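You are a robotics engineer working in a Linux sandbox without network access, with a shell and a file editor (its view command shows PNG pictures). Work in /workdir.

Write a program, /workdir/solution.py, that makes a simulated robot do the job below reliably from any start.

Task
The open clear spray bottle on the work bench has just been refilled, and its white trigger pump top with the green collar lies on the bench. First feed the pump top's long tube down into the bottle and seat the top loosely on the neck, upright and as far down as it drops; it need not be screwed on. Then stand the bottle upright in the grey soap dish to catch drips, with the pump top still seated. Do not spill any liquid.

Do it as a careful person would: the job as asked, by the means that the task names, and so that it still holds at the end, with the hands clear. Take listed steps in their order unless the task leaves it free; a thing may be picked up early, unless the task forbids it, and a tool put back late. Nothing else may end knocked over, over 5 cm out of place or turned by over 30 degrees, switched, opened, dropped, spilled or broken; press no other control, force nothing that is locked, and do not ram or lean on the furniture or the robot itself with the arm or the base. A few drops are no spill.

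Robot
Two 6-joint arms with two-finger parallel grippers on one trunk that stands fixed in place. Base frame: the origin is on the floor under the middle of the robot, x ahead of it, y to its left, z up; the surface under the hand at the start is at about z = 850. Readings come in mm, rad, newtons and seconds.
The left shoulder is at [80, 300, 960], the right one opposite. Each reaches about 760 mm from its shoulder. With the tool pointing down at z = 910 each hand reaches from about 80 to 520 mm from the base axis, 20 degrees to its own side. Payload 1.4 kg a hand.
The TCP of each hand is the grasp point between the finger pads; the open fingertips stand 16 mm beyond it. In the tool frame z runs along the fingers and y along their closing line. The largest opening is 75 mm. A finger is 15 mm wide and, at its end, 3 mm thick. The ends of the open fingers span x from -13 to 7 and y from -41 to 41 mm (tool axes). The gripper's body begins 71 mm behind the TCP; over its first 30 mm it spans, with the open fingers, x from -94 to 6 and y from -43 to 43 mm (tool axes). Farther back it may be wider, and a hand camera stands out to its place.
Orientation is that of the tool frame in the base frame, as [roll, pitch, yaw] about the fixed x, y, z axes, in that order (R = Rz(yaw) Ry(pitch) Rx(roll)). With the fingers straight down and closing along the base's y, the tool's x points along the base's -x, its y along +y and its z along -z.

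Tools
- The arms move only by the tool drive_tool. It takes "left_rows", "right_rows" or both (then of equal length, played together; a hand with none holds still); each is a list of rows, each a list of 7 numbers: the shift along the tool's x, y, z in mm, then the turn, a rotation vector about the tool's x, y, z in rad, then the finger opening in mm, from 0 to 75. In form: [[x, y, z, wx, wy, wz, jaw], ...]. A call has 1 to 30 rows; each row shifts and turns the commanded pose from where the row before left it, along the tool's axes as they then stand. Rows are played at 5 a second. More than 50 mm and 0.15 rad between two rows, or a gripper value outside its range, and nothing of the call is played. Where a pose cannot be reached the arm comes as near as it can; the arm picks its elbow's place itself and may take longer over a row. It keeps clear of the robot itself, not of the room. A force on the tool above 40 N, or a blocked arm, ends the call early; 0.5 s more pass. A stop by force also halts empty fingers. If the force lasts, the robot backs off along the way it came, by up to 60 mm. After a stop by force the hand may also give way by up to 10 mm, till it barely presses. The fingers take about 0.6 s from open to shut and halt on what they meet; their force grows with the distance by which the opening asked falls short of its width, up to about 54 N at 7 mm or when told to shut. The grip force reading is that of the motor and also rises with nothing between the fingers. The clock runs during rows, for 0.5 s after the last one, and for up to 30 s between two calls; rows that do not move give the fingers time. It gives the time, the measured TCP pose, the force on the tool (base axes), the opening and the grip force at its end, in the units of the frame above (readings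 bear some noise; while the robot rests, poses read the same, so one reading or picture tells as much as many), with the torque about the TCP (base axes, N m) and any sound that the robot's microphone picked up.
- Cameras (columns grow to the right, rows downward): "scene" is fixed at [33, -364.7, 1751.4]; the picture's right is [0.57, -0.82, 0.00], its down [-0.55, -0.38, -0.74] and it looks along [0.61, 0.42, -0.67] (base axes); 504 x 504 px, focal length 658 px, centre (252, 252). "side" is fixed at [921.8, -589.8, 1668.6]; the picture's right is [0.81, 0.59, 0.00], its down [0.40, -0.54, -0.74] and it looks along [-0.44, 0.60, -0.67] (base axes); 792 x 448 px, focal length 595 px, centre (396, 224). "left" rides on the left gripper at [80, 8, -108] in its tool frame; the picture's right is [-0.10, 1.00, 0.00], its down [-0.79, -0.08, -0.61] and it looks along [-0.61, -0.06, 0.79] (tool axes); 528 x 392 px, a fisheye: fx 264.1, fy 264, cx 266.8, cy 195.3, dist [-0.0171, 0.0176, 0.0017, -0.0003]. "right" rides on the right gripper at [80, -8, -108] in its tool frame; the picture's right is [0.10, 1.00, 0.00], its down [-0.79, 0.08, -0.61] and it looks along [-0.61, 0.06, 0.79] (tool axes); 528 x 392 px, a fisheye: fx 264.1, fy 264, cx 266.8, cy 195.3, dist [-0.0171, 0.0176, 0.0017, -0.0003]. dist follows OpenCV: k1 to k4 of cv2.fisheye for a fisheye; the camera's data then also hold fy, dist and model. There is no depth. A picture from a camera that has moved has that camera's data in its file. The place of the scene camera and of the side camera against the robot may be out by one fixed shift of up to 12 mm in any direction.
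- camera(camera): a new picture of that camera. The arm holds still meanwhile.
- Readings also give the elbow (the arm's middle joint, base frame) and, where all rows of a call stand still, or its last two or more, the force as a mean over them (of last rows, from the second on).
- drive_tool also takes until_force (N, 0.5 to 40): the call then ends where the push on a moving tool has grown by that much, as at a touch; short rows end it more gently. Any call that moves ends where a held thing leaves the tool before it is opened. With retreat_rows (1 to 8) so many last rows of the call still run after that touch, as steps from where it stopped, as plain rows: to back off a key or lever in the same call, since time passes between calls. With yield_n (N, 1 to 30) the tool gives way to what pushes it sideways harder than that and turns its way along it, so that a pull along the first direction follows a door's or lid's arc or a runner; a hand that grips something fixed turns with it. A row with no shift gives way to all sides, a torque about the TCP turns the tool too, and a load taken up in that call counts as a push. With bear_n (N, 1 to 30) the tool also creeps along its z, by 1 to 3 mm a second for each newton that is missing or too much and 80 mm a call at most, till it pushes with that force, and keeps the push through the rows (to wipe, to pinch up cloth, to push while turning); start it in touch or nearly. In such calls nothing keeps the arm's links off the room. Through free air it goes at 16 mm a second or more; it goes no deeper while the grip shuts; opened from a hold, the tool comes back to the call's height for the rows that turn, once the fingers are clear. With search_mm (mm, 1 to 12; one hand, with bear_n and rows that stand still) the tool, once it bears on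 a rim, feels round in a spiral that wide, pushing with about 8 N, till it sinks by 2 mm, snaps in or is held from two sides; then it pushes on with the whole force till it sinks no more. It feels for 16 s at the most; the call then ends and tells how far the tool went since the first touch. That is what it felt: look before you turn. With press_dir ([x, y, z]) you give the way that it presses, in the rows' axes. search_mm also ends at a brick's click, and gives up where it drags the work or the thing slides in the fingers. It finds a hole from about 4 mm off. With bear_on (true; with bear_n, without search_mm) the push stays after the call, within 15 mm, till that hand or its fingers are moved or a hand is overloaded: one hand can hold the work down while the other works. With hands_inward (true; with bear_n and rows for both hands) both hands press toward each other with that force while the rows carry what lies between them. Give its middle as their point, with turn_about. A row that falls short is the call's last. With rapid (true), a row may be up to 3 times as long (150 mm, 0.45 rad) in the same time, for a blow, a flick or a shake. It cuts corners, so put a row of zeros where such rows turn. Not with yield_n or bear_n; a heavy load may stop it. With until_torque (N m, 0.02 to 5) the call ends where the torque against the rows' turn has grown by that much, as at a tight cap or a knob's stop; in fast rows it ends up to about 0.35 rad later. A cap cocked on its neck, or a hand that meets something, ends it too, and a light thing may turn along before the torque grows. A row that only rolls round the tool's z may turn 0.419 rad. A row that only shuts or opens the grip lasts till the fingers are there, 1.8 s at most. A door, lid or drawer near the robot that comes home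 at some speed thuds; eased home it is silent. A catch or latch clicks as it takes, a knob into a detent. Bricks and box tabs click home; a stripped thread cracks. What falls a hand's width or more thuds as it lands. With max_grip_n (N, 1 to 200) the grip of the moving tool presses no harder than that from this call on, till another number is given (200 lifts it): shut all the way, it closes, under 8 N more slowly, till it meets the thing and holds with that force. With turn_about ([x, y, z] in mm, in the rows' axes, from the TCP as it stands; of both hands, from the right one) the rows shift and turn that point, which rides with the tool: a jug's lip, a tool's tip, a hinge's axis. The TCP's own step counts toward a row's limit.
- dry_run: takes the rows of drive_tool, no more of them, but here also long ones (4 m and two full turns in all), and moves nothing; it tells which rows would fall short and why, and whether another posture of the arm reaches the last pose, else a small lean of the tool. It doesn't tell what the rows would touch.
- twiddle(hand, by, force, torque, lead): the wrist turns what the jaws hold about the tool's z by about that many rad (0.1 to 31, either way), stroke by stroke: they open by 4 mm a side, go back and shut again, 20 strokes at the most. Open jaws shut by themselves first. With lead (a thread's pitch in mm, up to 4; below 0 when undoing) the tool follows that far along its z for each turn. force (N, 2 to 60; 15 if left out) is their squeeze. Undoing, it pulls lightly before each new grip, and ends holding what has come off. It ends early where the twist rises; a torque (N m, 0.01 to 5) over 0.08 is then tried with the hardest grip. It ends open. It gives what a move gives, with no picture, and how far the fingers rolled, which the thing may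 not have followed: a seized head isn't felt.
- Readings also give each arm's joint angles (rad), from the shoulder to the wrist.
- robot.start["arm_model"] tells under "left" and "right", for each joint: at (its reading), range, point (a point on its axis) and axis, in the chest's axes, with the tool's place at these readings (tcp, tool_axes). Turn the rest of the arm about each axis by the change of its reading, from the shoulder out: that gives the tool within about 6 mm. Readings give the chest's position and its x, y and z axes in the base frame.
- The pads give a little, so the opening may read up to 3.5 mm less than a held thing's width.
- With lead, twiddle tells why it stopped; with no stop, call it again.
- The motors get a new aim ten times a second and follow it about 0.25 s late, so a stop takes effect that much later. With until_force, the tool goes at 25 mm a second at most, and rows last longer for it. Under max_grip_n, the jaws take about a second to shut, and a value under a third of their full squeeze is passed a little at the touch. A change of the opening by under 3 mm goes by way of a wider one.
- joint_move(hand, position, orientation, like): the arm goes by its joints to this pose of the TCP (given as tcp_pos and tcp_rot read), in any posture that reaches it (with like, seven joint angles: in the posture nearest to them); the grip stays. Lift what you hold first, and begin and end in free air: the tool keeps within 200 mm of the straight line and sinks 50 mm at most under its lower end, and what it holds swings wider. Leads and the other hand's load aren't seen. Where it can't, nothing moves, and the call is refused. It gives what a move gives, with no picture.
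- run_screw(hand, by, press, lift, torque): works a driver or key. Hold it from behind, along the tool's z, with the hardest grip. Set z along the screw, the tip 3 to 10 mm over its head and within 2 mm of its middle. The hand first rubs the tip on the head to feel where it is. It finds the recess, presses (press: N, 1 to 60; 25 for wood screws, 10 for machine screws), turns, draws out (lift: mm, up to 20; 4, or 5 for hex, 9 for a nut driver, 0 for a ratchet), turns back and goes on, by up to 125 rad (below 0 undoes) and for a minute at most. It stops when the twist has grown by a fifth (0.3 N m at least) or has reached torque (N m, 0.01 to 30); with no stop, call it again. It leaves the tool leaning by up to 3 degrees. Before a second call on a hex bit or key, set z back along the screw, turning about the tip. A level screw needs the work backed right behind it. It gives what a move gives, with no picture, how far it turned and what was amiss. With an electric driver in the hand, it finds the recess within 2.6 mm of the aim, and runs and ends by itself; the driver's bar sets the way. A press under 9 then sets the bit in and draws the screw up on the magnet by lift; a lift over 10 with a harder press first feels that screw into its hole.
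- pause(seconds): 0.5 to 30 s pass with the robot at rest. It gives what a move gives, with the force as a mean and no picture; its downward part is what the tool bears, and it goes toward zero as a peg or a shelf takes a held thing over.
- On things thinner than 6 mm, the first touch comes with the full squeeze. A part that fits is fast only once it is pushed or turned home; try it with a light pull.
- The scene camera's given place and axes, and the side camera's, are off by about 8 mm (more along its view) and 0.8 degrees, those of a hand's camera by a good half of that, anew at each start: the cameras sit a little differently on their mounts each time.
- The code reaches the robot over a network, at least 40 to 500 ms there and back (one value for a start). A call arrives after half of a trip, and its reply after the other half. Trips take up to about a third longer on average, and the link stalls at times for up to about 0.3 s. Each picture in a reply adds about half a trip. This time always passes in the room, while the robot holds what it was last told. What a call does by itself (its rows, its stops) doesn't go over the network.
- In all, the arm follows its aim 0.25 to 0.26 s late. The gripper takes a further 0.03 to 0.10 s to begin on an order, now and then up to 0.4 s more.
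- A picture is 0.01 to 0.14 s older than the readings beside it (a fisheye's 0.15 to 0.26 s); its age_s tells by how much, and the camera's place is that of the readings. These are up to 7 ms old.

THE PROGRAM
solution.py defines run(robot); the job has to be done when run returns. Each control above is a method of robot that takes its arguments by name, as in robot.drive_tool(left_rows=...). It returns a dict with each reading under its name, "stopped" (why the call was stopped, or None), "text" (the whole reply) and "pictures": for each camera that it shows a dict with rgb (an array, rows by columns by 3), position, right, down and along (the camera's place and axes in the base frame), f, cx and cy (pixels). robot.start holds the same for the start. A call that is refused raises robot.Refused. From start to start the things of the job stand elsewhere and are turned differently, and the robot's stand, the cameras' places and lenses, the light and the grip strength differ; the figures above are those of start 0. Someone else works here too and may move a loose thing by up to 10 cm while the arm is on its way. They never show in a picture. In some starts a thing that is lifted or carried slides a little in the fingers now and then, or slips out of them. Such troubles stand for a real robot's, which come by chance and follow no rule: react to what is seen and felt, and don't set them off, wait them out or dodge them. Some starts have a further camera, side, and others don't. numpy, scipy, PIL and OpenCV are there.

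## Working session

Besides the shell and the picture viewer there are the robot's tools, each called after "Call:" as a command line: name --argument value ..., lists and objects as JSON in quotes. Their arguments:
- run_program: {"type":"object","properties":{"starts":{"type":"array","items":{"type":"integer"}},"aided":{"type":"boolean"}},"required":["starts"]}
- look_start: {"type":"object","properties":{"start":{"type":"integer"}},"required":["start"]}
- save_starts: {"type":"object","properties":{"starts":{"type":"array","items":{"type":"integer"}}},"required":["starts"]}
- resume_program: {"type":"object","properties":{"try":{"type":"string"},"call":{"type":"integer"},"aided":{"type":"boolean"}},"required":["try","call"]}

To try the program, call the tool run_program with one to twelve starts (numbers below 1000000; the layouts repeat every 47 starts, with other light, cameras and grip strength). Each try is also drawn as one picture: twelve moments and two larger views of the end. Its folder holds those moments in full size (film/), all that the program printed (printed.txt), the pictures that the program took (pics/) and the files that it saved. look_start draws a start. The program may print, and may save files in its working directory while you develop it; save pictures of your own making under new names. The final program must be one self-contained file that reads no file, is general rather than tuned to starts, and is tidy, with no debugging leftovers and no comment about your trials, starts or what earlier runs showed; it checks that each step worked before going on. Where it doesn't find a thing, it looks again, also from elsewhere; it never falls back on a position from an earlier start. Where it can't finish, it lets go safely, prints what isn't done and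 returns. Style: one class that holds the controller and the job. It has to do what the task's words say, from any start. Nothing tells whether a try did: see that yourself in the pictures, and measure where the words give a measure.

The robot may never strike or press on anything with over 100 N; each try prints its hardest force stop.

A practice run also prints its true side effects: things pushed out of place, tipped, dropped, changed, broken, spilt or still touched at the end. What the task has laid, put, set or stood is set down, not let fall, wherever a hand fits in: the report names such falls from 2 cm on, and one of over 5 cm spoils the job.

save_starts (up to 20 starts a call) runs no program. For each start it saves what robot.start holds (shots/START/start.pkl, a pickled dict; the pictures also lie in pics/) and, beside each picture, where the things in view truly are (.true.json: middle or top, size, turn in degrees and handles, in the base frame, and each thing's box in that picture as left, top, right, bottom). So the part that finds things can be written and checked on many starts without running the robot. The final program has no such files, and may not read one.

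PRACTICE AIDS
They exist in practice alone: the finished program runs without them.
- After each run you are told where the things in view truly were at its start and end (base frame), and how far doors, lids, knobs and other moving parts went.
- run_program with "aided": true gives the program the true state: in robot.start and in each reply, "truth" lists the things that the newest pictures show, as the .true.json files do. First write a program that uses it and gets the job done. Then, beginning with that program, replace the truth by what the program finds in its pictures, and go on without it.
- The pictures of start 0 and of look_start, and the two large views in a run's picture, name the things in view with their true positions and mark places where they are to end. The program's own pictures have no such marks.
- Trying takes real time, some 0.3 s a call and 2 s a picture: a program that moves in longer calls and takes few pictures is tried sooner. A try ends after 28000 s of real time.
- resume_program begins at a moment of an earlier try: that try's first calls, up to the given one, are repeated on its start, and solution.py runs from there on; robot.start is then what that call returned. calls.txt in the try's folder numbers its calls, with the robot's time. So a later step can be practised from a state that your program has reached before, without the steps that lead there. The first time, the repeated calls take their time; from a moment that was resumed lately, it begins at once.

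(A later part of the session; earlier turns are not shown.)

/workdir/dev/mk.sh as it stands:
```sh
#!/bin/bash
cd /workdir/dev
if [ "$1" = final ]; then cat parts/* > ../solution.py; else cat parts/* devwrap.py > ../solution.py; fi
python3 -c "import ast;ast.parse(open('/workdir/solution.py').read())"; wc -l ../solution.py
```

```bash
cd /workdir/dev; cat parts/45_job.py parts/49_run.py
```

```text
    # ----------------------------------------------------------- looking round

    def tour(self, looks):
        """Both hands go through these looks and take a picture at each."""
        views = []
        for look in looks:
            goals = {hand: self.joints_for(hand, self.mirrored_look(hand, look)) for hand in SIDE}
            self.drive({hand: self.commands(hand, self.arc(hand, self.read_joints(hand), goal, 47))
                        for hand, goal in goals.items()})
            views += self.look_with_both()
        return views

    def look_with_both(self):
        return [self.look(hand) for hand in SIDE]

    def park(self, hand):
        if hand != self.holder:
            self.jaw[hand] = OPEN
            self.travel(hand, self.mirrored_look(hand, SURVEY_LOOKS[-1]))

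    def watch(self, hand, target, elevation, distance, heading=None, coming=()):
        """Aim a camera at a pose from about there, clear of the other hand's coming poses.

        After each setback it looks from another side.
        """
        if heading is None:
            heading = self.bearing(hand, target) - 15 * SIDE[hand]
        heading += (0, 30, -25)[self.setbacks % 3] * SIDE[hand]
        turn, rise, farther, nod = self.combinations(
            range(-80, 81, 10), range(-24, 17, 8), (1, 1.15, 1.35, 1.6, 2), (0, 8, -8))
        sight = self.aimed(target[:3, 3], heading + turn, elevation + rise)
        eyes = self.backed(sight, distance * farther)[:, :3, 3]
        poses = self.eye_pose(hand, eyes, heading + turn, elevation + rise + nod + 20)
        coming = [self.pose(OTHER[hand]), *coming]
        other_arm = self.arm_balls(OTHER[hand], np.array([self.backed(coming[-1], STANDOFF), *coming]))
        costs = self.effort(hand, poses, np.vstack([self.obstacles(), *other_arm]) + [0, 0, 0, 20])
        costs += abs(turn) / 3 + abs(rise) + 50 * farther + abs(nod)
        beam = np.insert(np.linspace(self.backed(sight, 90)[:, :3, 3], eyes, 10), 3, 20, axis=-1)
        costs += 40 * (self.gaps(beam, np.vstack([self.obstacles(), other_arm[-1]])).min(0) < 0)
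        if costs.min() < np.inf:
            self.travel(hand, poses[costs.argmin()])
        else:
            self.park(hand)

    def prepare(self):
        """Raise the hands, calibrate them and find the bench's edge."""
        self.drive({hand: self.line(pose, self.shifted(pose, (-40, 0, 100)), 40, 0.1)
                    for hand, pose in self.command.items()}, rest=0)
        views = self.tour(CALIBRATION_LOOKS + SURVEY_LOOKS)
        if self.calibrate(views) < 100:
            views = self.tour(FURTHER_LOOKS) + views
            self.calibrate(views)
        self.find_bench_edge(views)

    def locate_top(self, views):
        """Find the top on the bench, or else on the bottle."""
        found = self.search("top", views, (self.bench_edge, -650, BENCH + 15), (900, 550, BENCH + 80))
        if not any(match > CLEAR_MATCH for _, match in found):
            seat = self.where["bottle"] @ self.frame(SEATED * UP)
            for hand in SIDE:
                self.watch(hand, seat, 8, 290)
            close = self.look_with_both()
            heading, height = self.combinations(range(0, 360, 45), (0, 16))
            for guess in self.raised(seat @ self.turned("z", heading), height):
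                pose, match = self.fit("cap", close, guess, (4, 4, 6, 4, 4, 20))
                found.append((pose, match + 0.1))
        return self.note("top", found)

    def survey(self):
        """Find the bottle, the dish, the top and the clutter, if need be from further places."""
        views = []
        for looks in (SURVEY_LOOKS, FURTHER_LOOKS):
            for hand in SIDE:
                self.park(hand)
            views += self.tour(looks)
            if self.locate("bottle", views) and self.locate("dish", views) and self.locate_top(views):
                return self.map_clutter(views)
        raise RuntimeError("the bottle, the dish and the top are not all to be seen")

    def relocate_bottle(self):
        """Find the bottle anew while the top is held: roughly with the free hand, then with both."""
        views, watcher = [], OTHER[self.holder]
        for hand, turn in ((watcher, -30), (watcher, 20), (self.holder, 10)):
            middle = self.raised(self.where["bottle"], 100)
            self.watch(hand, middle, 36, 380, self.bearing(hand, middle) + turn * SIDE[hand])
            views.append(self.look(hand))
            if len(views) > 1 and not self.locate("bottle", views):
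                raise RuntimeError("the bottle is not to be seen")

    # ----------------------------------------------------------------- the job

    def opening_for(self, thing, hold):
        """Held from its side, the top leaves room for a finger only close to the collar."""
        return 43.0 if thing == "top" and abs(hold[1, 0]) > 0.7 else OPENING[thing]

    def pick(self, plan):
        """Close in on a thing, checking that it stays where it is, and grip it."""
        thing, hand, grip = plan[:3]
        standoff = self.backed(self.where[thing] @ grip, STANDOFF)
        middle = self.raised(self.where[thing], 110 * (thing == "bottle"))
        self.watch(OTHER[hand], middle, 30, 380, coming=[standoff, self.where[thing] @ grip])
        self.jaw[hand] = self.opening_for(thing, inv(grip))
        self.travel(hand, standoff)
        self.way_out = {hand: [standoff]}
        for distance in (35, 0, 0):
            self.confirm(thing, self.look_with_both())
            self.settle(hand, self.backed(self.where[thing] @ grip, distance), 1.5, step=12)
        if self.apart(self.pose(hand), self.where[thing] @ grip)[0] > 6:
            raise RuntimeError(f"the fingers do not get round the {thing}")
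        self.set_jaw(hand, 0)
        self.held, self.holder, self.grip = thing, hand, grip
        self.way_out, self.taken_from = {}, self.where[thing]
        self.holds = {part: inv(self.pose(hand)) @ self.where[part] for part in self.cargo(thing)}
        if self.grip_has_changed():
            self.release()
            raise RuntimeError(f"the fingers did not close on the {thing}")

    def release(self):
        """Open the holding hand and draw it back."""
        hand, opening = self.holder, self.opening_for(self.held, self.holds[self.held])
        self.bear(hand, 0)
        self.way_out, self.holder, self.held, self.holds = {}, None, None, {}
        self.set_jaw(hand, opening)
        self.slide(hand, self.backed(self.pose(hand), STANDOFF), step=14)

    def straighten(self, tool, forks):
        """Lead the tube of a pivoted top back with the other hand, as it may be caught at the camera."""
        hand, helper = self.holder, OTHER[self.holder]
        self.park(helper)
        self.travel(hand, tool)
        forks = self.pose(hand) @ forks
        self.travel(helper, self.backed(forks[0], STANDOFF))
        self.settle(helper, forks[0], 4)
        self.set_jaw(helper, 12)
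        self.attempt(self.slide, helper, *forks)
        self.set_jaw(helper, OPEN)
        self.slide(helper, self.backed(self.pose(helper), STANDOFF))
        self.holds["top"] = inv(self.grip)
        self.check_hold(self.look_with_both())

    def lift(self, height):
        """Take the held thing's weight and raise it until its origin is so high over the bench."""
        hand, missing = self.holder, BENCH + height - self.where[self.held][2, 3]
        self.bear(hand, sum(WEIGHT[thing] for thing in self.holds))
        if missing > 0:
            self.settle(hand, self.raised(self.pose(hand), missing), 4, step=12)

    def holding(self, pose):
        """The tool pose that gives the held thing this pose."""
        return pose @ inv(self.holds[self.held])

    def lower(self, goal):
        """Set the held thing down; returns whether it came down all the way."""
        hand = self.holder
        self.settle(hand, self.holding(self.raised(goal, 16)), step=10)
        self.way_out = {hand: [self.raised(self.pose(hand), 10)]}
        self.slide(hand, self.holding(self.raised(goal, -5)), step=5)
        if self.where[self.held][2, 3] > goal[2, 3] + 8:
            self.check_hold(self.look_with_both())
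        return self.where[self.held][2, 3] < goal[2, 3] + 8

    def ground(self):
        """Lower the held thing straight down until it rests on whatever is under it."""
        lowest = (self.balls(self.held, self.where[self.held]) @ [0, 0, 1, -1]).min()
        self.slide(self.holder, self.raised(self.pose(self.holder), BENCH - 4 - lowest), step=5)

    def seat_collar(self, heading, low_side):
        """Hook the tilted collar over the rim on one side, slide it on and right it."""
        hand = self.holder

        def tool_at(aside, height, tilt):
            edge = (self.turned("z", low_side) @ self.frame((aside, 0, height))
                    @ self.turned("y", tilt) @ self.turned("z", heading - low_side))
            rim = self.placed(self.where["bottle"], RIM * UP)
            return self.holding(self.shifted(edge, rim) @ self.frame(-COLLAR_EDGE * UP))

        for _ in range(3):
            self.settle(hand, tool_at(4, 9, 7), 1.5, step=6)
            if norm(self.sight_neck()) < 1.2:
                break
        self.slide(hand, tool_at(4, -3, 7), step=3)
        self.slide(hand, tool_at(-6, -6, 7), step=1.5)
        self.slide(hand, tool_at(-1, -12, 2), tool_at(0, -22, 0), step=3)

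    def seat_top(self, heading):
        """Try to seat the collar from either end of the bottle's long axis, along which it tips least."""
        hand, watcher = self.holder, OTHER[self.holder]
        along = heading + (self.heading_of(self.where["bottle"][:3, 0]) - heading + 90) % 180 - 90
        for _ in range(3):
            self.watch(watcher, self.raised(self.where["bottle"], RIM), -12, 220,
                       self.heading_of(self.pose(hand)[:3, 2]) - 80 * SIDE[watcher],
                       [self.raised(self.pose(hand), self.tube_depth() - FULL_DEPTH)])
            self.check_hold(self.look_with_both())
            for low_side in (along, along + 180):
                self.seat_collar(heading, low_side)
                if self.top_is_seated():
                    return
                self.lift(RIM - COLLAR_EDGE + 10)
            self.setbacks += 1

    def feed_tube(self, plan):
        """Lead the tube down through the neck while the other hand watches."""
        hand, watcher = self.holder, OTHER[self.holder]

        def tool_at(depth):
            return self.holding(self.feeding(*plan.goal, depth))

        def advance_to(depth):
            depths = np.append(np.arange(max(self.tube_depth(), -HOVER) + 12, depth - 3, 12), depth)
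            self.way_out = {hand: tool_at(np.linspace(depths[0] - 12, -HOVER, 15))}
            self.slide(hand, *tool_at(depths))
            if self.apart(self.pose(hand), tool_at(depth))[0] > 12:
                raise RuntimeError("the tube does not go down")
            self.settle(hand, tool_at(depth))

        self.park(watcher)
        self.travel(hand, tool_at(-HOVER))
        self.watch(watcher, self.raised(self.where["bottle"], RIM), 14, 340,
                   coming=tool_at([80, FULL_DEPTH, -HOVER]))
        for depth in (-15, -8, 25, 90, 180):
            views = self.look_with_both()
            self.confirm("bottle", [view for view in views if view["hand"] == watcher], depth == -15)
            self.check_hold(views)
            turn = self.tilt_of(inv(self.holds["top"]) @ inv(plan.grip))
            if turn > 6 and np.isinf(self.ways("top", self.feeding(*plan.goal, [[depth, 210]]))[0]):
                raise RuntimeError("the top has turned too far in the fingers")
            if depth <= 25:
                self.settle(hand, tool_at(min(depth, -8)), 1.2)
            elif self.tube_depth() < 0:
                raise RuntimeError("the tube is not in the neck")
            if depth > 0:
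                advance_to(depth)

    def place_top(self):
        """Put the held top on the bottle, or lay it down handier if this grip does not allow that."""
        self.lift(110)
        self.check_hold(self.look_with_both())
        plan = self.plan_feeding()
        if not plan:
            return self.put_aside()
        if self.tube_depth() < 150:
            self.feed_tube(plan)
        self.seat_top(plan.goal[0])
        return self.release()

    def low_way(self, goal):
        """Poses that bring the held bottle over a goal, just high enough to pass what is there."""
        start = self.where["bottle"]
        way = np.array([start] + self.line(start, goal, 16, 0.06))
        way = self.raised(way[:, None], BENCH + CARRY_HEIGHTS - way[:, None, 2, 3])
        room, _ = self.clearance(self.holder, self.holding(self.raised(way, -15)), self.obstacles())
        if not (room > 0).any(1).all():
            raise RuntimeError("the bottle has no clear way")
        return way[np.arange(len(way)), ndimage.maximum_filter1d((room > 0).argmax(1), 5)]

    def carry_bottle(self, goal, to_dish=False):
        """Bring the held bottle over a goal, with checks at each stage; returns the last pictures."""
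        hand, way = self.holder, self.low_way(goal)
        self.watch(OTHER[hand], self.raised(goal, 60), 32, 360, coming=self.holding(way))
        for stage in np.split(way, 1 + np.flatnonzero(abs(np.diff(way[:, 2, 3])) > 1)) + [way[-1:]]:
            self.lift(stage[0, 2, 3] - BENCH)
            if self.where["bottle"][2, 3] < stage[0, 2, 3] - 13:
                raise RuntimeError("the bottle does not come up")
            views = self.look_with_both()
            self.check_hold(views)
            if to_dish and any(map(self.shows_dish, views)):
                self.confirm("dish", views)
            for stretch in np.array_split(stage, len(stage) // 4 + 1):
                self.slide(hand, *self.holding(stretch))
                if self.grip_has_changed():
                    self.check_hold(self.look_with_both())
        return views

    def place_bottle(self):
        """Stand the held bottle in the dish, or on a handier spot if it is not ready for that."""
        plan = self.top_is_seated() and self.plan_into_dish()
        if not plan:
            return self.put_aside()
        in_dish = inv(self.where["dish"]) @ plan.goal
        self.confirm("dish", self.carry_bottle(plan.goal, to_dish=True))
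        goal = self.where["dish"] @ in_dish
        self.settle(self.holder, self.holding(self.raised(goal, 28)), 3)
        if not self.lower(goal):
            raise RuntimeError("the bottle does not come down in the dish")
        return self.release()

    def put_aside(self):
        """Leave the held thing on a handier spot of the bench, or else where it came from.

        A top that has pivoted in the fingers is only straightened.
        """
        straightening = self.has_pivoted() and self.tube_depth() < 0 and self.plan_straightening()
        if straightening:
            self.straighten(*straightening)
        else:
            plan = self.plan_shifting(self.held)
            self.put_down(plan.goal if plan else self.taken_from)
            self.release()

    def put_down(self, goal):
        """Set the held thing down; a top with its tube deep in the bottle stays there."""
        if self.held == "bottle":
            self.carry_bottle(goal)
            self.lower(goal)
        elif self.tube_depth() < 150:
            self.park(OTHER[self.holder])
            self.lift(RIM - TUBE_TIP + HOVER if self.tube_depth() > 0 else 110)
            self.travel(self.holder, self.holding(self.raised(goal, 50)))
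            self.lower(goal)

    def bottle_is_in_dish(self):
        bottle = inv(self.where["dish"]) @ self.where["bottle"]
        return (norm(bottle[:2, 3]) < 18 and bottle[2, 3] < DISH_FLOOR + 8
                and self.tilt_of(bottle) < 4)

    def advance(self):
        """Move one thing. Returns True if a survey shows that nothing is left to do."""
        if self.held == "top" and self.tube_depth() < 0:
            self.relocate_bottle()
        elif not self.held:
            self.survey()
            if self.top_is_seated() and self.bottle_is_in_dish():
                return True
            plan = self.plan_next()
            if not plan:
                raise RuntimeError("neither hand can take what is needed next")
            self.pick(plan)
        if self.held == "top":
            self.place_top()
        else:
            self.place_bottle()
        return False

    def recover(self, give_up_hold):
        """After a failed step, let go of what is lost or rests safely, or else back out."""
        if self.held and (self.gap(self.holder) < 15 or self.held == "top" and self.tube_depth() > 195):
            self.release()
        if self.bottle_has_sunk():
            self.ground()
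            self.release()
        way_out, self.way_out = self.way_out, {}
        for hand, poses in way_out.items():
            self.slide(hand, *poses)
        if self.held == "bottle":
            self.put_down(self.taken_from)
            self.release()
        elif self.held and give_up_hold:
            self.put_aside()

    def attempt(self, step, *arguments):
        """A step's result, or None after telling why it failed."""
        try:
            return step(*arguments)
        except (RuntimeError, self.robot.Refused) as trouble:
            print(f"{step.__name__}: {trouble}")
            return None

    def work(self):
        """Go on until the job is seen to be done, or until it keeps failing."""
        self.prepare()
        failures = 0
        for _ in range(16):
            done = self.attempt(self.advance)
            if done:
                return True
            failures = failures + 1 if done is None else 0
            if failures:
                self.setbacks += 1
                self.attempt(self.recover, failures >= 2)
            if failures >= 5:
                break
        return False

    def run(self):
        if not self.attempt(self.work):
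            print("Not done: the bottle is not seen standing in the dish with its top seated.")
        if self.held:
            self.attempt(self.ground)
            self.attempt(self.release)
        for hand in SIDE:
            self.attempt(self.park, hand)


def run(robot):
    SprayBottleJob(robot).run()
```

```bash
cd /workdir/dev; cat t41.py; cat lib.py; cat devwrap.py; cat mock2.py; cat mockall.sh
```

```text
import pickle,numpy as np
np.set_printoptions(suppress=True,precision=2,linewidth=200)
res=sum((pickle.load(open(f'/tmp/t40_{i}.pkl','rb')) for i in (0,1)),[])
for kind in sorted({r[2] for r in res}):
    for n in res[0][3]:
        A=np.array([r[3][n] for r in res if r[2]==kind]); P=lambda a,p:np.percentile(a,p)
        print(kind,len(A),n,'err',P(A[:,0],[50,90,100]).round(1),'ang',P(A[:,1],[50,90,100]).round(1),'q',P(A[:,2],[0,10,50]),'phantom',P(A[:,3],[90,100]),P(A[:,4],[90,100]))
from common import *
import types
def build(*pats):
    src=''.join(open(f).read() for p in pats for f in sorted(glob.glob('/workdir/dev/parts/'+p+'*')))
    m=types.ModuleType('sol'); open('/tmp/sol_build.py','w').write(src); exec(compile(src,'/tmp/sol_build.py','exec'),m.__dict__); return m
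class Fake:
    def __init__(s,start): s.start=start
    class Refused(Exception): pass
def replay(S,name,ncal=18):
    """job object calibrated from the log, and all hand views with truth and tool poses"""
    L=runlog(name); f=Fake(L[0][2]); j=S.SprayBottleJob(f); V=[]; t={a['name']:a for a in L[0][2].get('truth') or []}
    for i,(n,k,o) in enumerate(L):
        if 'right_tcp_pos' in o: j.reading=o
        fresh={a['name']:a for a in o.get('truth') or []}; t={**t,**fresh}
        if n=='camera' and k['camera'] in('left','right'):
            f.camera=lambda camera,o=o:o
            v=j.look(k['camera']); v.update(i=i,t=t,fresh=fresh,reading=j.reading); V.append(v)
    c=f'/tmp/cal_{name}.pkl'
    if not os.path.exists(c):
        j.calibrate(V[:ncal]); pickle.dump((j.joint_error,j.base_error,j.mount_error,j.unblocked,[v['pose'] for v in V[:ncal]]),open(c,'wb'))
    j.joint_error,j.base_error,j.mount_error,j.unblocked,P=pickle.load(open(c,'rb'))
    for n,v in enumerate(V):
        v['pose']=P[n] if n<len(P) else j.camera_pose(v); j.reading=v['reading']; v['tools']={h:j.pose(h) for h in('left','right')}
    return j,V
def tpose(t,name):
    a=t[name]; T=np.eye(4); T[:3,:3]=Rot.from_euler('z',a['yaw'],True).as_matrix(); T[:3,3]=a['centre'][:2]+[a['foot_top_z'][0]]; return T
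def ttop(t):
    p,R=toppose(t); T=np.eye(4); T[:3,:3]=R; T[:3,3]=p+R@[4,0,-3.5]; return T
def rect(v,T,ax,ar,br,s,grid=10,off=(0,0,0)):
    return rectify(v,T[:3,3]+T[:3,:3]@off,T[:3,ax[0]],T[:3,ax[1]],ar,br,s,v['pose'][:3,:3],v['pose'][:3,3],grid)
def draw(j,v,items,s=1):
    im=cv2.resize(v['rgb'],None,fx=s,fy=s,interpolation=cv2.INTER_CUBIC)
    for parts,T in items:
        if T is None: continue
        for p in parts:
            for u in j.outline(p,v,T)[1]: cv2.circle(im,tuple(np.int32((u+.5)*s)),0 if s<2 else 1,(255,0,0),-1)
    return np.ascontiguousarray(im[::-1,::-1])
def err(j,T,G,sym=False):
    if T is None: return None
    d=T[:3,3]-G[:3,3]; r=np.degrees(j.turn_of(np.linalg.inv(G)@T))
    if sym: r=np.array([0,0,(j.heading_of(T[:3,0])-j.heading_of(G[:3,0])+90)%180-90])
    return ' '.join('%5.1f'%x for x in np.r_[d,r[2:] if sym else r])
def tr(t): return {'bottle':tpose(t,'spray bottle'),'dish':tpose(t,'soap dish'),'top':ttop(t)}
class Run:
    def __init__(s,S,name):
        s.dir=sorted(glob.glob(f'/workdir/runs/*{name}'))[-1]; s.__dict__.update(pickle.load(open(s.dir+'/dev.pkl','rb')))
        s.j=S.SprayBottleJob(Fake(s.log[0][2])); s.j.__dict__.update(s.state)
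    def view(s,i):
        v=dict(s.views[i]); v['rgb']=cv2.imdecode(v['rgb'],1)
        s.j.reading=[o for n,k,o in s.log[:i+1] if 'right_tcp_pos' in o][-1]; o={'left':'right','right':'left'}[v['hand']]
        v.setdefault('other_arm',s.j.arm_balls(o,s.j.pose(o))[:7]); return v
    def show(s,i,half=None,z=1,centre=None,tint=False):
        v=s.view(i); F={}
        for f in s.fits:
            if i in f[2] and (f[1] not in F or f[-1]>F[f[1]][-1]): F[f[1]]=f
        if tint: m=s.j.maps(v); v['rgb']=np.dstack([np.uint8(np.clip(80+m['tint']*1200,0,255)*(.4+.6*m['free']))]*3)
        SH=s.j.fit.__globals__['SHAPES']
        im=draw(s.j,v,[(SH[k],f[5]) for k,f in F.items()],z)
        if half:
            u=(np.array([527,391])-s.j.project(v,centre if centre is not None else list(F.values())[-1][5][:3,3]))*z
            im=cv2.getRectSubPix(im,(int(2*half*z),int(2*half*z)),tuple(map(float,u)))
        return label(im,i)
def at(S,run,i,pick=None,thing=None,hand=None):
    """the job's state at call i of a run"""
    R=Run(S,run); j=R.j
    def where(n):
        W={}; G={}
        for f in R.fits:
            if max(f[2])<=n and f[-1]>.38:
                k='top' if f[1]=='cap' else f[1]; key=(max(f[2]),f[-1]+(f[0]=='confirm')*len(G.setdefault((k,max(f[2])),[]))); G[(k,max(f[2]))].append(1)
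                if k not in W or key>W[k][0]: W[k]=(key,f[5])
        return {k:v[1] for k,v in W.items()}
    rd=lambda n:[o for _,_,o in R.log[:n+1] if 'right_tcp_pos' in o][-1]
    if pick:
        W=where(pick); j.reading=rd(pick); j.grip=np.linalg.inv(W[thing])@j.pose(hand); j.taken_from=W[thing]; j.held,j.holder=thing,hand
    j.where=where(i); j.reading=rd(i)
    if pick: j.holds={p:np.linalg.inv(j.pose(hand))@j.where[p] for p in j.cargo(thing)}
    return R,j


import pickle as _pickle, traceback as _tb
np.set_printoptions(suppress=True, linewidth=200, precision=1)
class Proxy:
    def __init__(s, r):
        s._r = r; s.start = r.start; s.Refused = r.Refused; s.log = []; s.t = {}; s.f = open('dbg.txt', 'w'); s._up('start', {}, r.start)
    def _up(s, n, k, o):
        s.fresh = {a['name']: a for a in o.get('truth') or []}; s.t.update(s.fresh)
        s.log.append((n, k, {**o, 'pictures': None, 'truth': {n: a for n, a in s.fresh.items() if 'spray' in n or n in ('trigger', 'soap dish')}}))
    def note(s, *a): print(len(s.log) - 1, *a, file=s.f, flush=True)
    def __getattr__(s, n):
        def f(**k):
            o = getattr(s._r, n)(**k); s._up(n, k, o)
            ex = [l for l in o['text'].split('\n') if not l.startswith(('left_', 'right_', 'chest', 'clock', 'right joints', 'left joints', 'taken')) and 'stops so far' not in l]
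            if ex or o.get('stopped'): s.note('   !!', o.get('stopped'), ex)
            return o
        return f
    def true(s, thing):
        J = SprayBottleJob; t = s.fresh
        n = {'bottle': 'spray bottle', 'neck': 'spray bottle', 'dish': 'soap dish'}.get(thing)
        if n:
            a = s.t.get(n)
            return a and J.frame(a['centre'][:2] + [a['foot_top_z'][0]], (0, 0, np.radians(a['yaw'])))
        if not all(k in t for k in ('spray nozzle', 'trigger', 'spray head')): return None
        x = np.array(t['spray nozzle']['axis']); y = np.array(t['trigger']['axis'])
        loc = np.array([[0, 0, 0], [40.6, 0, 120.3], [29.9, 0, 112.2], [47.6, 0, 120.3]])
        w = np.array([t['spray head']['centre'], t['spray nozzle']['pivot'], t['trigger']['pivot'], t['spray nozzle']['centre']])
        R = Rotation.align_vectors(np.vstack([w - w.mean(0), 100 * x, 100 * y]), np.vstack([loc - loc.mean(0), [100, 0, 0], [0, 100, 0]]))[0]
        return J.frame(w.mean(0) + R.apply([0, 0, 79.5] - loc.mean(0)), R.as_rotvec())
class Dev(SprayBottleJob):
    def __init__(s, r): super().__init__(r); s.fits = []; s.views = {}; s.ctx = []
    def look(s, hand):
        v = super().look(hand); v['i'] = len(s.robot.log) - 1; v['true'] = {t: s.robot.true(t) for t in ('bottle', 'dish', 'top')}; s.views[v['i']] = {**v, 'rgb': cv2.imencode('.png', v['rgb'])[1]}; return v
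    def e(s, thing, T=None, G=None):
        T = s.where.get(thing) if T is None else T; G = s.robot.true(thing) if G is None else G
        if T is None or G is None: return '?'
        r = np.degrees(s.turn_of(inv(G) @ T)) if thing in ('top', 'cap', 'collar') else [(s.heading_of(T[:3, 0]) - s.heading_of(G[:3, 0]) + 90) % 180 - 90]
        return 'err ' + ' '.join('%.1f' % x for x in (T - G)[:3, 3]) + ' / ' + ' '.join('%.0f' % x for x in r)
    def fit(s, shape, views, start, spread):
        T, q = super().fit(shape, views, start, spread); s.fits.append((s.ctx[-1], shape, [v['i'] for v in views], start, spread, T, q)); return T, q
    def tip(s, V):
        t = [v['true']['top'] for v in V if v['true']['top'] is not None]; b = V[-1]['true']['bottle']
        if s.held != 'top' or not t or b is None: return ''
        p = s.placed(t[-1], (6, 0, -217)) - b[:3, 3] - RIM * UP
        return 'tip %s' % p if norm(p) < 50 else ''
    def rel(s):
        b, t, d = (s.robot.true(k) for k in ('bottle', 'top', 'dish'))
        if b is None: return ''
        return 'TRUE bottle %s tilt %s' % (b[:3, 3], s.robot.t['spray bottle']['tilt']) + ('' if t is None else ' top-b %s tilt %.0f' % ((t - b)[:3, 3], s.tilt_of(t))) + (' in dish %s %.0f' % ((inv(d) @ b)[:3, 3], s.heading_of((inv(d) @ b)[:3, 0])) if d is not None and s.apart(d, b)[0] < 90 else '')
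def _wrap(name, show):
    base = getattr(SprayBottleJob, name)
    def f(s, *a, **k):
        s.ctx.append(name); n = len(s.fits); o = 'FAILED'
        try: o = base(s, *a, **k); return o
        finally:
            s.ctx.pop()
            try: t = show(s, o, *a)
            except Exception as e: t = repr(e)
            if t is not None: s.robot.note(name + ('!FAILED' if isinstance(o, str) else ''), t, *(['q', *['%.2f' % f[-1] for f in s.fits[n:][:14]]] if name in _Q else []))
    f.__name__ = name; setattr(Dev, name, f)
_Q = ('locate', 'locate_top', 'confirm', 'check_hold')
_h = lambda s: '%s %s' % (s.holds[s.held][:3, 3], np.degrees(s.turn_of(s.turned('y', 90) @ s.holds[s.held]))) if s.held else ''
for _n, _s in dict(
    calibrate=lambda s, o, v: (o, {h: np.degrees(s.joint_error[h]) for h in SIDE}), map_clutter=lambda s, o, v: (s.bench_edge, len(s.clutter)),
    locate=lambda s, o, t, v: f'{t} {o} {s.where[t][:3, 3]} {s.e(t)}', locate_top=lambda s, o, v: f'{o} {s.where["top"][:3, 3]} {s.e("top")} depth {s.tube_depth():.1f}',
    confirm=lambda s, o, t, v, r=True: f'{t} {s.e(t)} moved {s.apart(s.fits[-1][3], s.fits[-1 if isinstance(o, str) or not r else -2][5])[0]:.1f}', check_hold=lambda s, o, v: f'{_h(s)} {s.e(s.held)} {s.tip(v)}',
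    sight_neck=lambda s, o: f'{o} est {(s.where["top"] - s.where["bottle"])[:3, 3]} {s.rel()}', pick=lambda s, o, p: f'{p.thing} {p.hand} gap {s.gap(p.hand)} {_h(s)} {s.e(p.thing)}',
    release=lambda s, o: s.rel(), lower=lambda s, o, g: f'{s.where[s.held][2, 3] - g[2, 3]:.1f} {s.rel()}', seat_collar=lambda s, o, *g: f'{s.tube_depth():.1f} {s.rel()}',
    plan_feeding=lambda s, o, *a: o and f'{o.hand} {o.goal}', lift=lambda s, o, h: f'{h} {s.e(s.held)}', carry_bottle=lambda s, o, *w: f'{s.e("bottle")} {s.rel()}',
    settle=lambda s, o, h, g, *a: '%s %.1f' % ((s.pose(h) - g)[:3, 3], np.degrees(s.apart(s.pose(h), g)[1])) if s.apart(s.pose(h), g)[0] > (a[0] if a else 2) else None,
    advance=lambda s, o: f'{o} t={s.reading["clock"]}', recover=lambda s, o, g: g).items(): _wrap(_n, _s)
def run(robot):
    r = Proxy(robot); j = Dev(r)
    try: globals().get('experiment', Dev.run)(j)
    except Exception: r.note(_tb.format_exc()); raise
    finally:
        _pickle.dump(dict(log=r.log, fits=j.fits, views=j.views,
                          state={k: getattr(j, k) for k in ('joint_error', 'base_error', 'mount_error', 'unblocked', 'where', 'clutter', 'bench_edge')}), open('dev.pkl', 'wb'))
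import mock,sys,warnings
from mock import *
warnings.simplefilter('ignore')
J=S.SprayBottleJob
mode=sys.argv[1]; L=[int(a) for a in sys.argv[2:]] or [n for n in range(47) if n not in (4,15,30,44)]
if mode=='pivot':
    class P(M):
        def check_hold(s,*a):
            if s.held=='top':
                s.holds['top']=s.turned('y',47-s.pivot_of(s.holds['top']))@s.holds['top']; s.follow_hand()
                T,F=s.plan_straightening(); h=s.holder; B=S.BALLS['top']; S.BALLS['top']=B[:6]
                g=s.gaps(s.arm_balls(S.OTHER[h],T@F,75),s.arm_balls(h,T)).min(); S.BALLS['top']=B
                print('%d%s:%s h%.0f g%.0f s%.2f'%(s.n,h[0],T[:3,3].astype(int).tolist(),s.heading_of(T[:3,2]),g,min(s.slack(h,T),s.slack(S.OTHER[h],T@F).min())),end=' | ')
                s.check_hold=lambda *a:0; s.straighten(T,F); s.park(S.OTHER[h]); raise KeyboardInterrupt
    mock.M=P
    for s in L:
        P.n=s
        try: go(s)
        except KeyboardInterrupt: pass
if mode=='side':
    for s in L:
        def mod(W,edge):
            r=np.random.default_rng(s); T=W['top']; h,p,ro=S.TOP_RESTS[1+s%2]
            for _ in range(99):
                X=J.aimed(J,[T[0,3]+r.uniform(-40,40),T[1,3]+r.uniform(-30,60),850+h],-90+r.uniform(-35,35),p,ro)
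                b=J.balls('top',X)
                if b[:,0].min()>edge and J.gaps(b,np.vstack([J.balls(k,W[k]) for k in('bottle','dish')])).min()>0: break
            W['top']=X; print('  side',ro,X[:2,3].round(),'%.0f'%J.heading_of(X[:3,2]),end=' ')
        go(s,mod)
export OMP_NUM_THREADS=1 OPENBLAS_NUM_THREADS=1
python3 mock.py $(seq 0 2 46 | grep -vxE "4|30|44") > /tmp/m1.txt 2>&1 & python3 mock.py $(seq 1 2 46 | grep -vx 15) > /tmp/m2.txt 2>&1; wait; cat /tmp/m1.txt /tmp/m2.txt | sed 's/| rows.*//; s/bottle/b/g; s/, /,/g' | tail -50
```

```bash
cd /workdir/dev; cat mock.py; cat sum.py; cat mkresume.py; cat ../runs/034_start1186/printed.txt | head -40
```

```text
from lib import *
import sys,time
S=build('1','2','3','4'); S.FRICTION*=0; S.STIFFNESS*=1e6
def layout(s):
    t={}
    for k in starts():
        if k%47==s:
            for c in ('left','right','side','scene'):
                try: t.update(truth(k,c))
                except FileNotFoundError: pass
            break
    J=S.SprayBottleJob; W={'bottle':tpose(t,'spray bottle'),'dish':tpose(t,'soap dish')}
    c=t['spray head']['centre']
    W['top']=ttop(t) if s==27 else J.shifted(J.turned('z',-91)@J.turned('y',79),[c[0]-1,c[1]-78,902.7])
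    edge=[v['centre'][0]-211 for n,v in t.items() if 'drawer' in n][0]
    cl=[np.r_[v['centre'],60 if 'jug' in n else 35] for n,v in t.items() if any(w in n for w in('jug','sponge','funnel','vial','bar of'))]
    return load(k),W,edge,np.array(cl)
class Rob:
    class Refused(Exception): pass
    def __init__(s,st): s.start=st; s.o=dict(st); s.o['text']=''; s.o['stopped']=None; s.rows=0; s.calls=0; s.room=99
    def drive_tool(s,max_grip_n,**k):
        s.o=dict(s.o); s.calls+=1; j=s.job; P={h:[j.read_pose(h)] for h in S.SIDE}
        for n,rows in k.items():
            h=n[:-5]; T=j.read_pose(h); assert 0<len(rows)<=30
            for r in rows:
                assert np.linalg.norm(r[:3])<=50 and np.linalg.norm(r[3:6])<=.15
                T=T@j.frame(r[:3],r[3:6]); P[h].append(T)
            s.o[h+'_tcp_pos']=T[:3,3]; s.o[h+'_tcp_rot']=Rot.from_matrix(T[:3,:3]).as_euler('xyz'); s.o[h+'_finger_gap']=max(r[6],getattr(j,'w',36))
        A,B=(j.arm_balls(h,np.array(P[h])) for h in S.SIDE)
        s.room=min(s.room,(np.linalg.norm(A[:,:,None,:3]-B[:,None,:,:3],axis=-1)-A[:,:,None,3]-B[:,None,:,3]).min())
        s.rows+=len(rows); return s.o
class M(S.SprayBottleJob):
    looks=0
    def look(s,h): s.looks+=1; return {'hand':h}
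    def calibrate(s,v): return 999
    def find_bench_edge(s,v): s.bench_edge=s.edge; s.where=dict(s.W)
    def map_clutter(s,v): s.clutter=s.cl
    def locate(s,*a): return True
    def locate_top(s,v):
        if s.tube_depth()>0:
            for h in S.SIDE: s.watch(h,s.raised(s.where['bottle'],233),8,290)
        return True
    def confirm(s,*a): pass
    def check_hold(s,*a): pass
    def sight_neck(s): return np.zeros(3)
    def cheapest(s,th,c,*a):
        s.c=c.min(initial=999); return super().cheapest(th,c,*a)
    def pick(s,p):
        s.w=S.WIDTH[p.thing]; s.txt+=' c%.0f'%s.c
        T=s.where[p.thing]@p.grip; s.txt+=' %s:%s(%.0f,%.0f)'%(p.hand[0],p.thing,s.heading_of(p.grip[:3,2] if p.thing=='top' else T[:3,2]),s.tilt_of(p.grip)-90); super().pick(p)
    def shows_dish(s,v): return True
    def feed_tube(s,st): s.txt+=' feed%s'%st.goal.round().astype(int).tolist(); super().feed_tube(st); s.txt+=' ang%.0f'%(s.heading_of(s.pose('right')[:3,2])-s.heading_of(s.pose('left')[:3,2]))
    def put_aside(s): th=s.held; super().put_aside(); s.txt+=' aside%s'%s.where[th][:2,3].round()
    def release(s):
        for th in s.holds: s.holds[th]=np.linalg.inv(s.pose(s.holder))@s.raised(s.where[th],5)
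        super().release()
def go(s,mod=None):
    st,W,edge,cl=layout(s)
    if mod: mod(W,edge)
    r=Rob(st); j=M(r); r.job=j; j.W,j.edge,j.cl,j.txt=W,edge,cl,''; t=time.time(); j.run()
    print(s,'g%d'%r.room,j.txt,'| rows',r.rows,'calls',r.calls,'pics',j.looks,'%.0fs'%(time.time()-t),flush=True)
if __name__=='__main__':
    import warnings; warnings.simplefilter('ignore')
    for s in [int(a) for a in sys.argv[1:]] or sorted({k%47 for k in starts()}): go(s)
import sys,glob,re
for d in sorted(glob.glob(f'/workdir/runs/{sys.argv[1]}*')):
    L=open(d+'/dbg.txt').read().split('\n'); o=[]
    for l in L:
        w=l.split(' ')
        if len(w)<2: continue
        if 'FAILED' in w[1] and not w[1].startswith(('advance','recover')): o.append(w[0]+':'+w[1][:-6])
        elif w[1]=='pick': o.append(f'{w[0]}:{w[3][0].upper()}{w[2][0]}')
        elif w[1]=='sight_neck': o.append('.')
        elif w[1]=='seat_collar': o.append('seat'+w[2])
        elif '!!' in l: o.append(w[0]+'!!'+l.split('!!')[1][:60])
    rel=[l for l in L if ' release ' in l]; adv=[l for l in L if ' advance' in l]
    print(d.split('_start')[1],' '.join(o).replace('. ','.'),'|',adv and adv[-1].split('advance')[1],'|',rel and re.sub(r' +',' ',rel[-1].split(']',1)[-1]))
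# mkresume.py RUN PICKCALL THING HAND [experiment file] : solution that resumes with the job's state as after that pick
from lib import *
import sys,zlib,base64,subprocess
S=build('1','2','3','4'); R=Run(S,sys.argv[1]); i=int(sys.argv[2]); th,h=sys.argv[3:5]; j=R.j
W={}
for f in R.fits:
    if max(f[2])<=i and f[-1]>.6: W['top' if f[1]=='cap' else f[1]]=f[5]
j.where=W; j.reading=R.log[i][2]; T=j.pose(h)
st=dict(R.state,where=W,holder=h,held=th,holds={p:np.linalg.inv(T)@W[p] for p in j.cargo(th)},grip=np.linalg.inv(W[th])@T,taken_from=W[th],jaw={k:0 if k==h else 75. for k in S.SIDE})
st['load']={k:sum(S.WEIGHT[p] for p in st['holds'])*(k==h) for k in S.SIDE}
subprocess.run('./mk.sh')
body=open(sys.argv[5]).read() if len(sys.argv)>5 else f'''    j.prepare=lambda:j.attempt(j.place_{th})
    j.run()
'''
open('/workdir/solution.py','a').write(f'''
def experiment(j):
    import zlib,base64
    j.__dict__.update(_pickle.loads(zlib.decompress(base64.b64decode({base64.b64encode(zlib.compress(pickle.dumps(st)))!r}))))
    [j.renew_command(h) for h in SIDE]; j.follow_hand()
'''+body)
advance: the bottle has slid down in the fingers
advance: the fingers do not get round the top
advance: the bottle has slid down in the fingers
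advance: the bottle has slid down in the fingers
advance: the bottle has slid down in the fingers
Not done: the bottle is not seen standing in the dish with its top seated.
```

```bash
cd /workdir/dev; cat t40.py; python3 t41.py; grep -v "settle\|confirm\|locate " ../runs/034_start1186/dbg.txt | cut -c1-190 | head -70
```

```text
# refit all logged dish fits with variants of the dish's map
from lib import *
import sys
from numpy.linalg import inv,norm
src=''.join(open(f).read() for p in '1234' for f in sorted(glob.glob('/workdir/dev/parts/'+p+'*')))
def variant(k,outside):
    s=src.replace('"green" if part in GREEN_PARTS else "tint"','"green" if part in GREEN_PARTS else "dusky" if part=="dish" else "tint"')
    s=s.replace('"tint": tint,','"tint": tint, "dusky": tint - %f*(green-0.18),'%k)
    if outside: s=s.replace('''        return strength * free * (0.15''','''        if part=="dish": free=farther_in(free,-3)
        return strength * free * (0.15''')
    m=types.ModuleType('s'); exec(s,m.__dict__); return m
VS={'old':variant(0,0),'k0o':variant(0,1),'k05o':variant(.05,1),'k1o':variant(.1,1),'k15o':variant(.15,1)}
res=[]
runs=[d for d in sorted(glob.glob('/workdir/runs/0[23][145]_*')) if os.path.exists(d+'/dev.pkl') and '031' not in d][int(sys.argv[1])::2]
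for d in runs:
    R=Run(VS['old'],d.split('/')[-1]); seen=set(); J={n:S.SprayBottleJob(Fake(R.log[0][2])) for n,S in VS.items()}
    for j in J.values(): j.__dict__.update(R.state)
    for f in R.fits:
        if f[1]!='dish' or max(f[2]) in seen or len(seen)>13: continue
        seen.add(max(f[2])); V=[R.view(i) for i in f[2]]; G=V[-1]['true']['dish']; B=V[-1]['true']['bottle']
        if G is None or B is None: continue
        r=np.random.default_rng(max(f[2])); st=R.j.shifted(G@R.j.turned('z',r.normal(0,3)),np.r_[r.normal(0,3,2),-1.5])
        kind=f[0]+('IN' if norm((G-B)[:2,3])<30 else ''); row={}
        ph=R.j.shifted(st,np.r_[70*np.cos(a:=r.uniform(0,6.3)),70*np.sin(a),0]) if 'IN' in kind or r.random()<.5 else R.j.frame((*B[:2,3],850),(0,0,np.radians(R.j.heading_of(B[:3,0]))))
        for n,j in J.items():
            j.where={'bottle':B}; W=[{k:x for k,x in v.items() if k!='maps'} for v in V]
            T,q=j.fit('dish',W,st,VS[n].SPREAD['dish']); P,qp=j.fit('dish',W,ph,VS[n].SPREAD['dish'])
            row[n]=(norm((T-G)[:2,3]),abs((j.heading_of(T[:3,0])-j.heading_of(G[:3,0])+90)%180-90),q,qp if norm((P-ph)[:2,3])<24 and j.apart(P,ph)[1]<.35 else 0,qp if norm((P-G)[:2,3])>15 else 0)
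        res.append((d.split('/')[-1],max(f[2]),kind,row))
pickle.dump(res,open(f'/tmp/t40_{sys.argv[1]}.pkl','wb'))
confirm 49 old err [ 2.4  9.4 13.6] ang [0.8 3.  6.1] q [0.   0.74 0.82] phantom [0.31 0.49] [0.33 0.71]
confirm 49 k0o err [ 2.2  9.2 12.3] ang [0.8 4.1 5.6] q [0.   0.58 0.77] phantom [0.25 0.45] [0.31 0.8 ]
confirm 49 k05o err [2.6 4.8 8.2] ang [0.9 4.  8.2] q [0.   0.75 0.81] phantom [0.3  0.37] [0.35 0.81]
confirm 49 k1o err [ 3.9 10.9 12.6] ang [2.2 4.9 9.2] q [0.   0.7  0.81] phantom [0.41 0.5 ] [0.48 0.75]
confirm 49 k15o err [ 5.6 13.6 19. ] ang [ 2.3  8.7 15. ] q [0.   0.66 0.77] phantom [0.42 0.61] [0.56 0.73]
confirmIN 48 old err [ 4.4  9.1 14.8] ang [2.  6.3 8.5] q [0.54 0.62 0.72] phantom [0.25 0.36] [0.25 0.36]
confirmIN 48 k0o err [ 3.5  7.4 11.8] ang [1.7 4.3 6.9] q [0.37 0.51 0.67] phantom [0.25 0.31] [0.25 0.31]
confirmIN 48 k05o err [ 3.   5.4 11.1] ang [1.1 3.9 4.9] q [0.52 0.64 0.75] phantom [0.24 0.37] [0.3  0.38]
confirmIN 48 k1o err [ 4.4 11.5 14.5] ang [ 2.1  5.3 10.1] q [0.58 0.65 0.76] phantom [0.33 0.48] [0.37 0.6 ]
confirmIN 48 k15o err [ 8.8 15.9 18.3] ang [ 4.  12.9 17.4] q [0.54 0.6  0.7 ] phantom [0.34 0.51] [0.47 0.71]
locate 149 old err [1.8 3.1 5.2] ang [0.8 2.1 3.5] q [0.66 0.74 0.82] phantom [0.33 0.45] [0.35 0.46]
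locate 149 k0o err [1.6 2.6 6. ] ang [0.8 1.8 3.4] q [0.6  0.69 0.79] phantom [0.33 0.45] [0.36 0.45]
locate 149 k05o err [2.2 3.8 6.6] ang [0.6 1.3 3.2] q [0.69 0.78 0.87] phantom [0.37 0.46] [0.42 0.58]
locate 149 k1o err [3.1 4.7 7.1] ang [0.7 1.9 3.1] q [0.68 0.8  0.88] phantom [0.4  0.47] [0.45 0.6 ]
locate 149 k15o err [ 4.7  7.  13. ] ang [1.2 2.9 5.5] q [0.68 0.76 0.85] phantom [0.4 0.5] [0.52 0.8 ]
locateIN 46 old err [ 3.   6.3 22.3] ang [1.5 4.7 9.4] q [0.48 0.62 0.68] phantom [0.17 0.28] [0.23 0.28]
locateIN 46 k0o err [1.6 2.7 5. ] ang [1.  2.4 3.5] q [0.56 0.6  0.68] phantom [0.11 0.26] [0.25 0.33]
locateIN 46 k05o err [1.9 3.  4.3] ang [0.9 2.  2.8] q [0.64 0.74 0.79] phantom [0.13 0.22] [0.36 0.48]
locateIN 46 k1o err [2.8 4.6 6.6] ang [1.  2.3 2.8] q [0.7  0.75 0.8 ] phantom [0.12 0.26] [0.36 0.57]
locateIN 46 k15o err [ 4.8  7.2 10.6] ang [1.8 5.  9.3] q [0.68 0.71 0.75] phantom [0.16 0.41] [0.63 0.67]
31 calibrate (np.int64(1861), {'left': array([ 0.2,  0.4,  0.1,  1.4, -1.5,  4.1]), 'right': array([-0.2, -0. ,  0.1, -2.4,  0.8,  0.3])})
42 locate_top True [ 494.3 -233.4  896.3] err -1.1 -0.3 -1.8 / 0 0 -4 depth -1.0 q 0.78 0.78
42 map_clutter (np.float64(400.0), 142)
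57 pick bottle right gap 40.0 [172.   -1.1  -6.9] [-0.1 -0.   0.2] err -1.0 1.8 -0.7 / -1
63 lift 15.0 err -0.5 0.6 0.7 / -1
65 check_hold [169.8   0.5  -7.5] [0.3 0.6 0.7] err -1.3 2.1 3.0 / -1  q 0.59 0.51 0.46 0.41
69 check_hold!FAILED [200.7   0.2 -22.3] [0.2 5.4 3.9] err -4.1 1.7 5.5 / 1  q 0.29 0.70
69 carry_bottle!FAILED err -4.1 1.7 5.5 / 1 TRUE bottle [ 708. -117.  850.] tilt 0
69 advance!FAILED FAILED t=81.5
73 release TRUE bottle [ 707. -116.  850.] tilt 0
73 recover False
84 locate_top True [ 493.7 -233.3  896.5] err -1.6 -0.2 -1.6 / 0 0 -4 depth -1.0 q 0.73 0.78
84 map_clutter (np.float64(400.0), 138)
84 plan_feeding right [ 8.  15.9 13. ]
100 pick top right gap 31.7 [  0.9  -0.4 -10.1] [ -0.9   8.2 -12.1] ?
103 lift 110 ?
105 check_hold [ -4.1  -0.  -10.8] [ -3.4  59.  -10.2] err 0.3 -3.4 -1.4 / -0 -2 -2  q 0.33 0.36 0.35 0.39 0.34 0.48 0.31 0.46 0.28 0.33 0.09 0.35 0.10
107 lift 110 err 0.5 -4.3 -1.9 / -0 -2 -1
114 lower -0.2 TRUE bottle [ 707. -116.  850.] tilt 0 top-b [-116.6  -74.4   46.2] tilt 80
117 release TRUE bottle [ 707. -116.  850.] tilt 0 top-b [-111.5  -71.    18.2] tilt 96
117 advance False t=168.9
128 locate_top True [ 593.  -187.2  864.3] ? depth -1.0 q 0.45 0.71
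128 map_clutter (np.float64(400.0), 145)
144 pick bottle right gap 41.7 [172.4  -0.6  -5.3] [-0.3  0.1 35.8] err 3.4 -0.3 -1.4 / 4
148 lift 15.0 err 3.7 2.5 0.2 / 4
150 check_hold [172.    0.1  -7.7] [ 0.7  1.4 33.1] err 1.3 3.3 0.6 / 2  q 0.56 0.58 0.51 0.34
157 lift 42.0 err 3.7 0.4 1.4 / 2
159 check_hold [170.2   0.3  -8.5] [ 0.6  1.7 32.3] err 2.8 0.7 3.1 / 1  q 0.57 0.57 0.57 0.24
163 lift 70.0 err 6.5 2.0 6.7 / 0
165 check_hold [173.7  -0.1 -13.2] [ 1.2  3.5 33.8] err 2.0 1.8 3.0 / 2  q 0.54 0.55 0.56 0.22
169 lift 42.0 err 5.3 0.8 2.5 / 2
171 check_hold [172.8  -0.6 -16.2] [ 1.2  3.3 34.3] err 2.2 0.5 3.0 / 3  q 0.54 0.54 0.51 0.32
173 lift 15.0 err 2.8 1.5 2.3 / 2
175 check_hold [171.5  -0.4 -17. ] [ 1.2  4.  33.6] err 1.9 1.7 3.6 / 1  q 0.56 0.56 0.56 0.42
179 lift 15.0 err 0.9 2.4 4.4 / 2
181 check_hold [171.5  -0.  -17.5] [ 1.3  3.9 33.5] err 0.5 2.8 4.4 / 2  q 0.57 0.57 0.57 0.32
182 carry_bottle err -0.4 -0.8 3.5 / 2 TRUE bottle [468. -31. 857.] tilt 1
185 lower 3.5 TRUE bottle [472. -29. 849.] tilt 2
188 release TRUE bottle [476. -28. 850.] tilt 0
188 advance False t=254.9
203 locate_top True [ 592.  -187.3  865.8] err -3.5 -0.3 -2.4 / -0 -0 1 depth -1.0 q 0.59 0.59 0.03 0.03 0.03 0.03 0.03 0.03 0.03 0.03 0.01 0.01 0.01 0.01
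203 map_clutter (np.float64(400.0), 121)
203 plan_feeding right [112.   33.3  13. ]
222 pick!FAILED top right gap 43.4  ?
222 advance!FAILED FAILED t=299.1
223 recover False
238 locate_top True [ 598.4 -183.7  865.4] err -3.1 -0.0 -2.8 / 0 0 0 depth -1.0 q 0.51 0.57 0.10 0.12 0.10 0.10 0.09 0.10 0.10 0.10 0.08 0.08 0.06 0.08
238 map_clutter (np.float64(400.0), 129)
254 pick bottle left gap 41.1 [171.1   0.7  -5.8] [ 0.1 -0.1 35.9] err -0.6 -0.2 -0.5 / 2
258 lift 15.0 err 0.4 -2.2 0.9 / 2
260 check_hold [167.9  -0.7  -7.7] [-0.2  0.5 36.2] err -1.6 -3.4 4.1 / 3  q 0.61 0.62 0.39 0.21
270 lift 15.0 err 1.7 0.9 3.9 / 2
272 check_hold [167.6  -2.   -7.8] [-0.3  0.5 35.3] err 0.4 0.9 4.2 / 1  q 0.55 0.56 0.52 0.36
273 carry_bottle err 0.8 0.9 4.0 / 1 TRUE bottle [470.  -1. 860.] tilt 0 top-b [ 131.5 -182.6    8.2] tilt 96
275 lower 3.6 TRUE bottle [470.  -1. 849.] tilt 2 top-b [ 131.5 -182.6   19.2] tilt 96
278 release TRUE bottle [473.  -1. 850.] tilt 0 top-b [ 128.5 -182.6   18.2] tilt 96
278 advance False t=375.8
289 locate_top True [ 598.7 -183.4  865. ] ? depth -1.0 q 0.66 0.66
289 map_clutter (np.float64(400.0), 129)
308 pick bottle left gap 40.0 [171.4   0.5  -6.7] [0.2 0.  0. ] err 0.6 1.9 1.0 / 2
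311 lift 15.0 err 1.0 0.5 2.3 / 2
313 check_hold [171.    1.   -7.6] [ 0.3  0.7 -1. ] err 0.7 1.4 2.7 / 1  q 0.63
318 lift 15.0 err 1.2 -2.6 5.8 / 6
320 check_hold [175.1   3.9  -6.4] [ 1.1 -0.9 -0.1] err 3.2 -0.1 1.7 / 7  q 0.66
321 carry_bottle err 0.7 3.2 0.2 / 7 TRUE bottle [468. -36. 861.] tilt 1 top-b [ 133.5 -147.6    7.2] tilt 96
323 lower -0.1 TRUE bottle [471. -32. 849.] tilt 1 top-b [ 130.5 -151.6   19.2] tilt 96
326 release TRUE bottle [473. -34. 850.] tilt 0 top-b [ 128.5 -149.6   18.2] tilt 96
326 advance False t=434.4
341 locate_top True [ 598.5 -183.2  866.3] err -3.0 0.5 -1.9 / -0 -0 1 depth -1.0 q 0.62 0.61 0.09 0.07 0.10 0.09 0.10 0.10 0.09 0.08 0.07 0.08 0.08 0.08
341 map_clutter (np.float64(400.0), 142)
```

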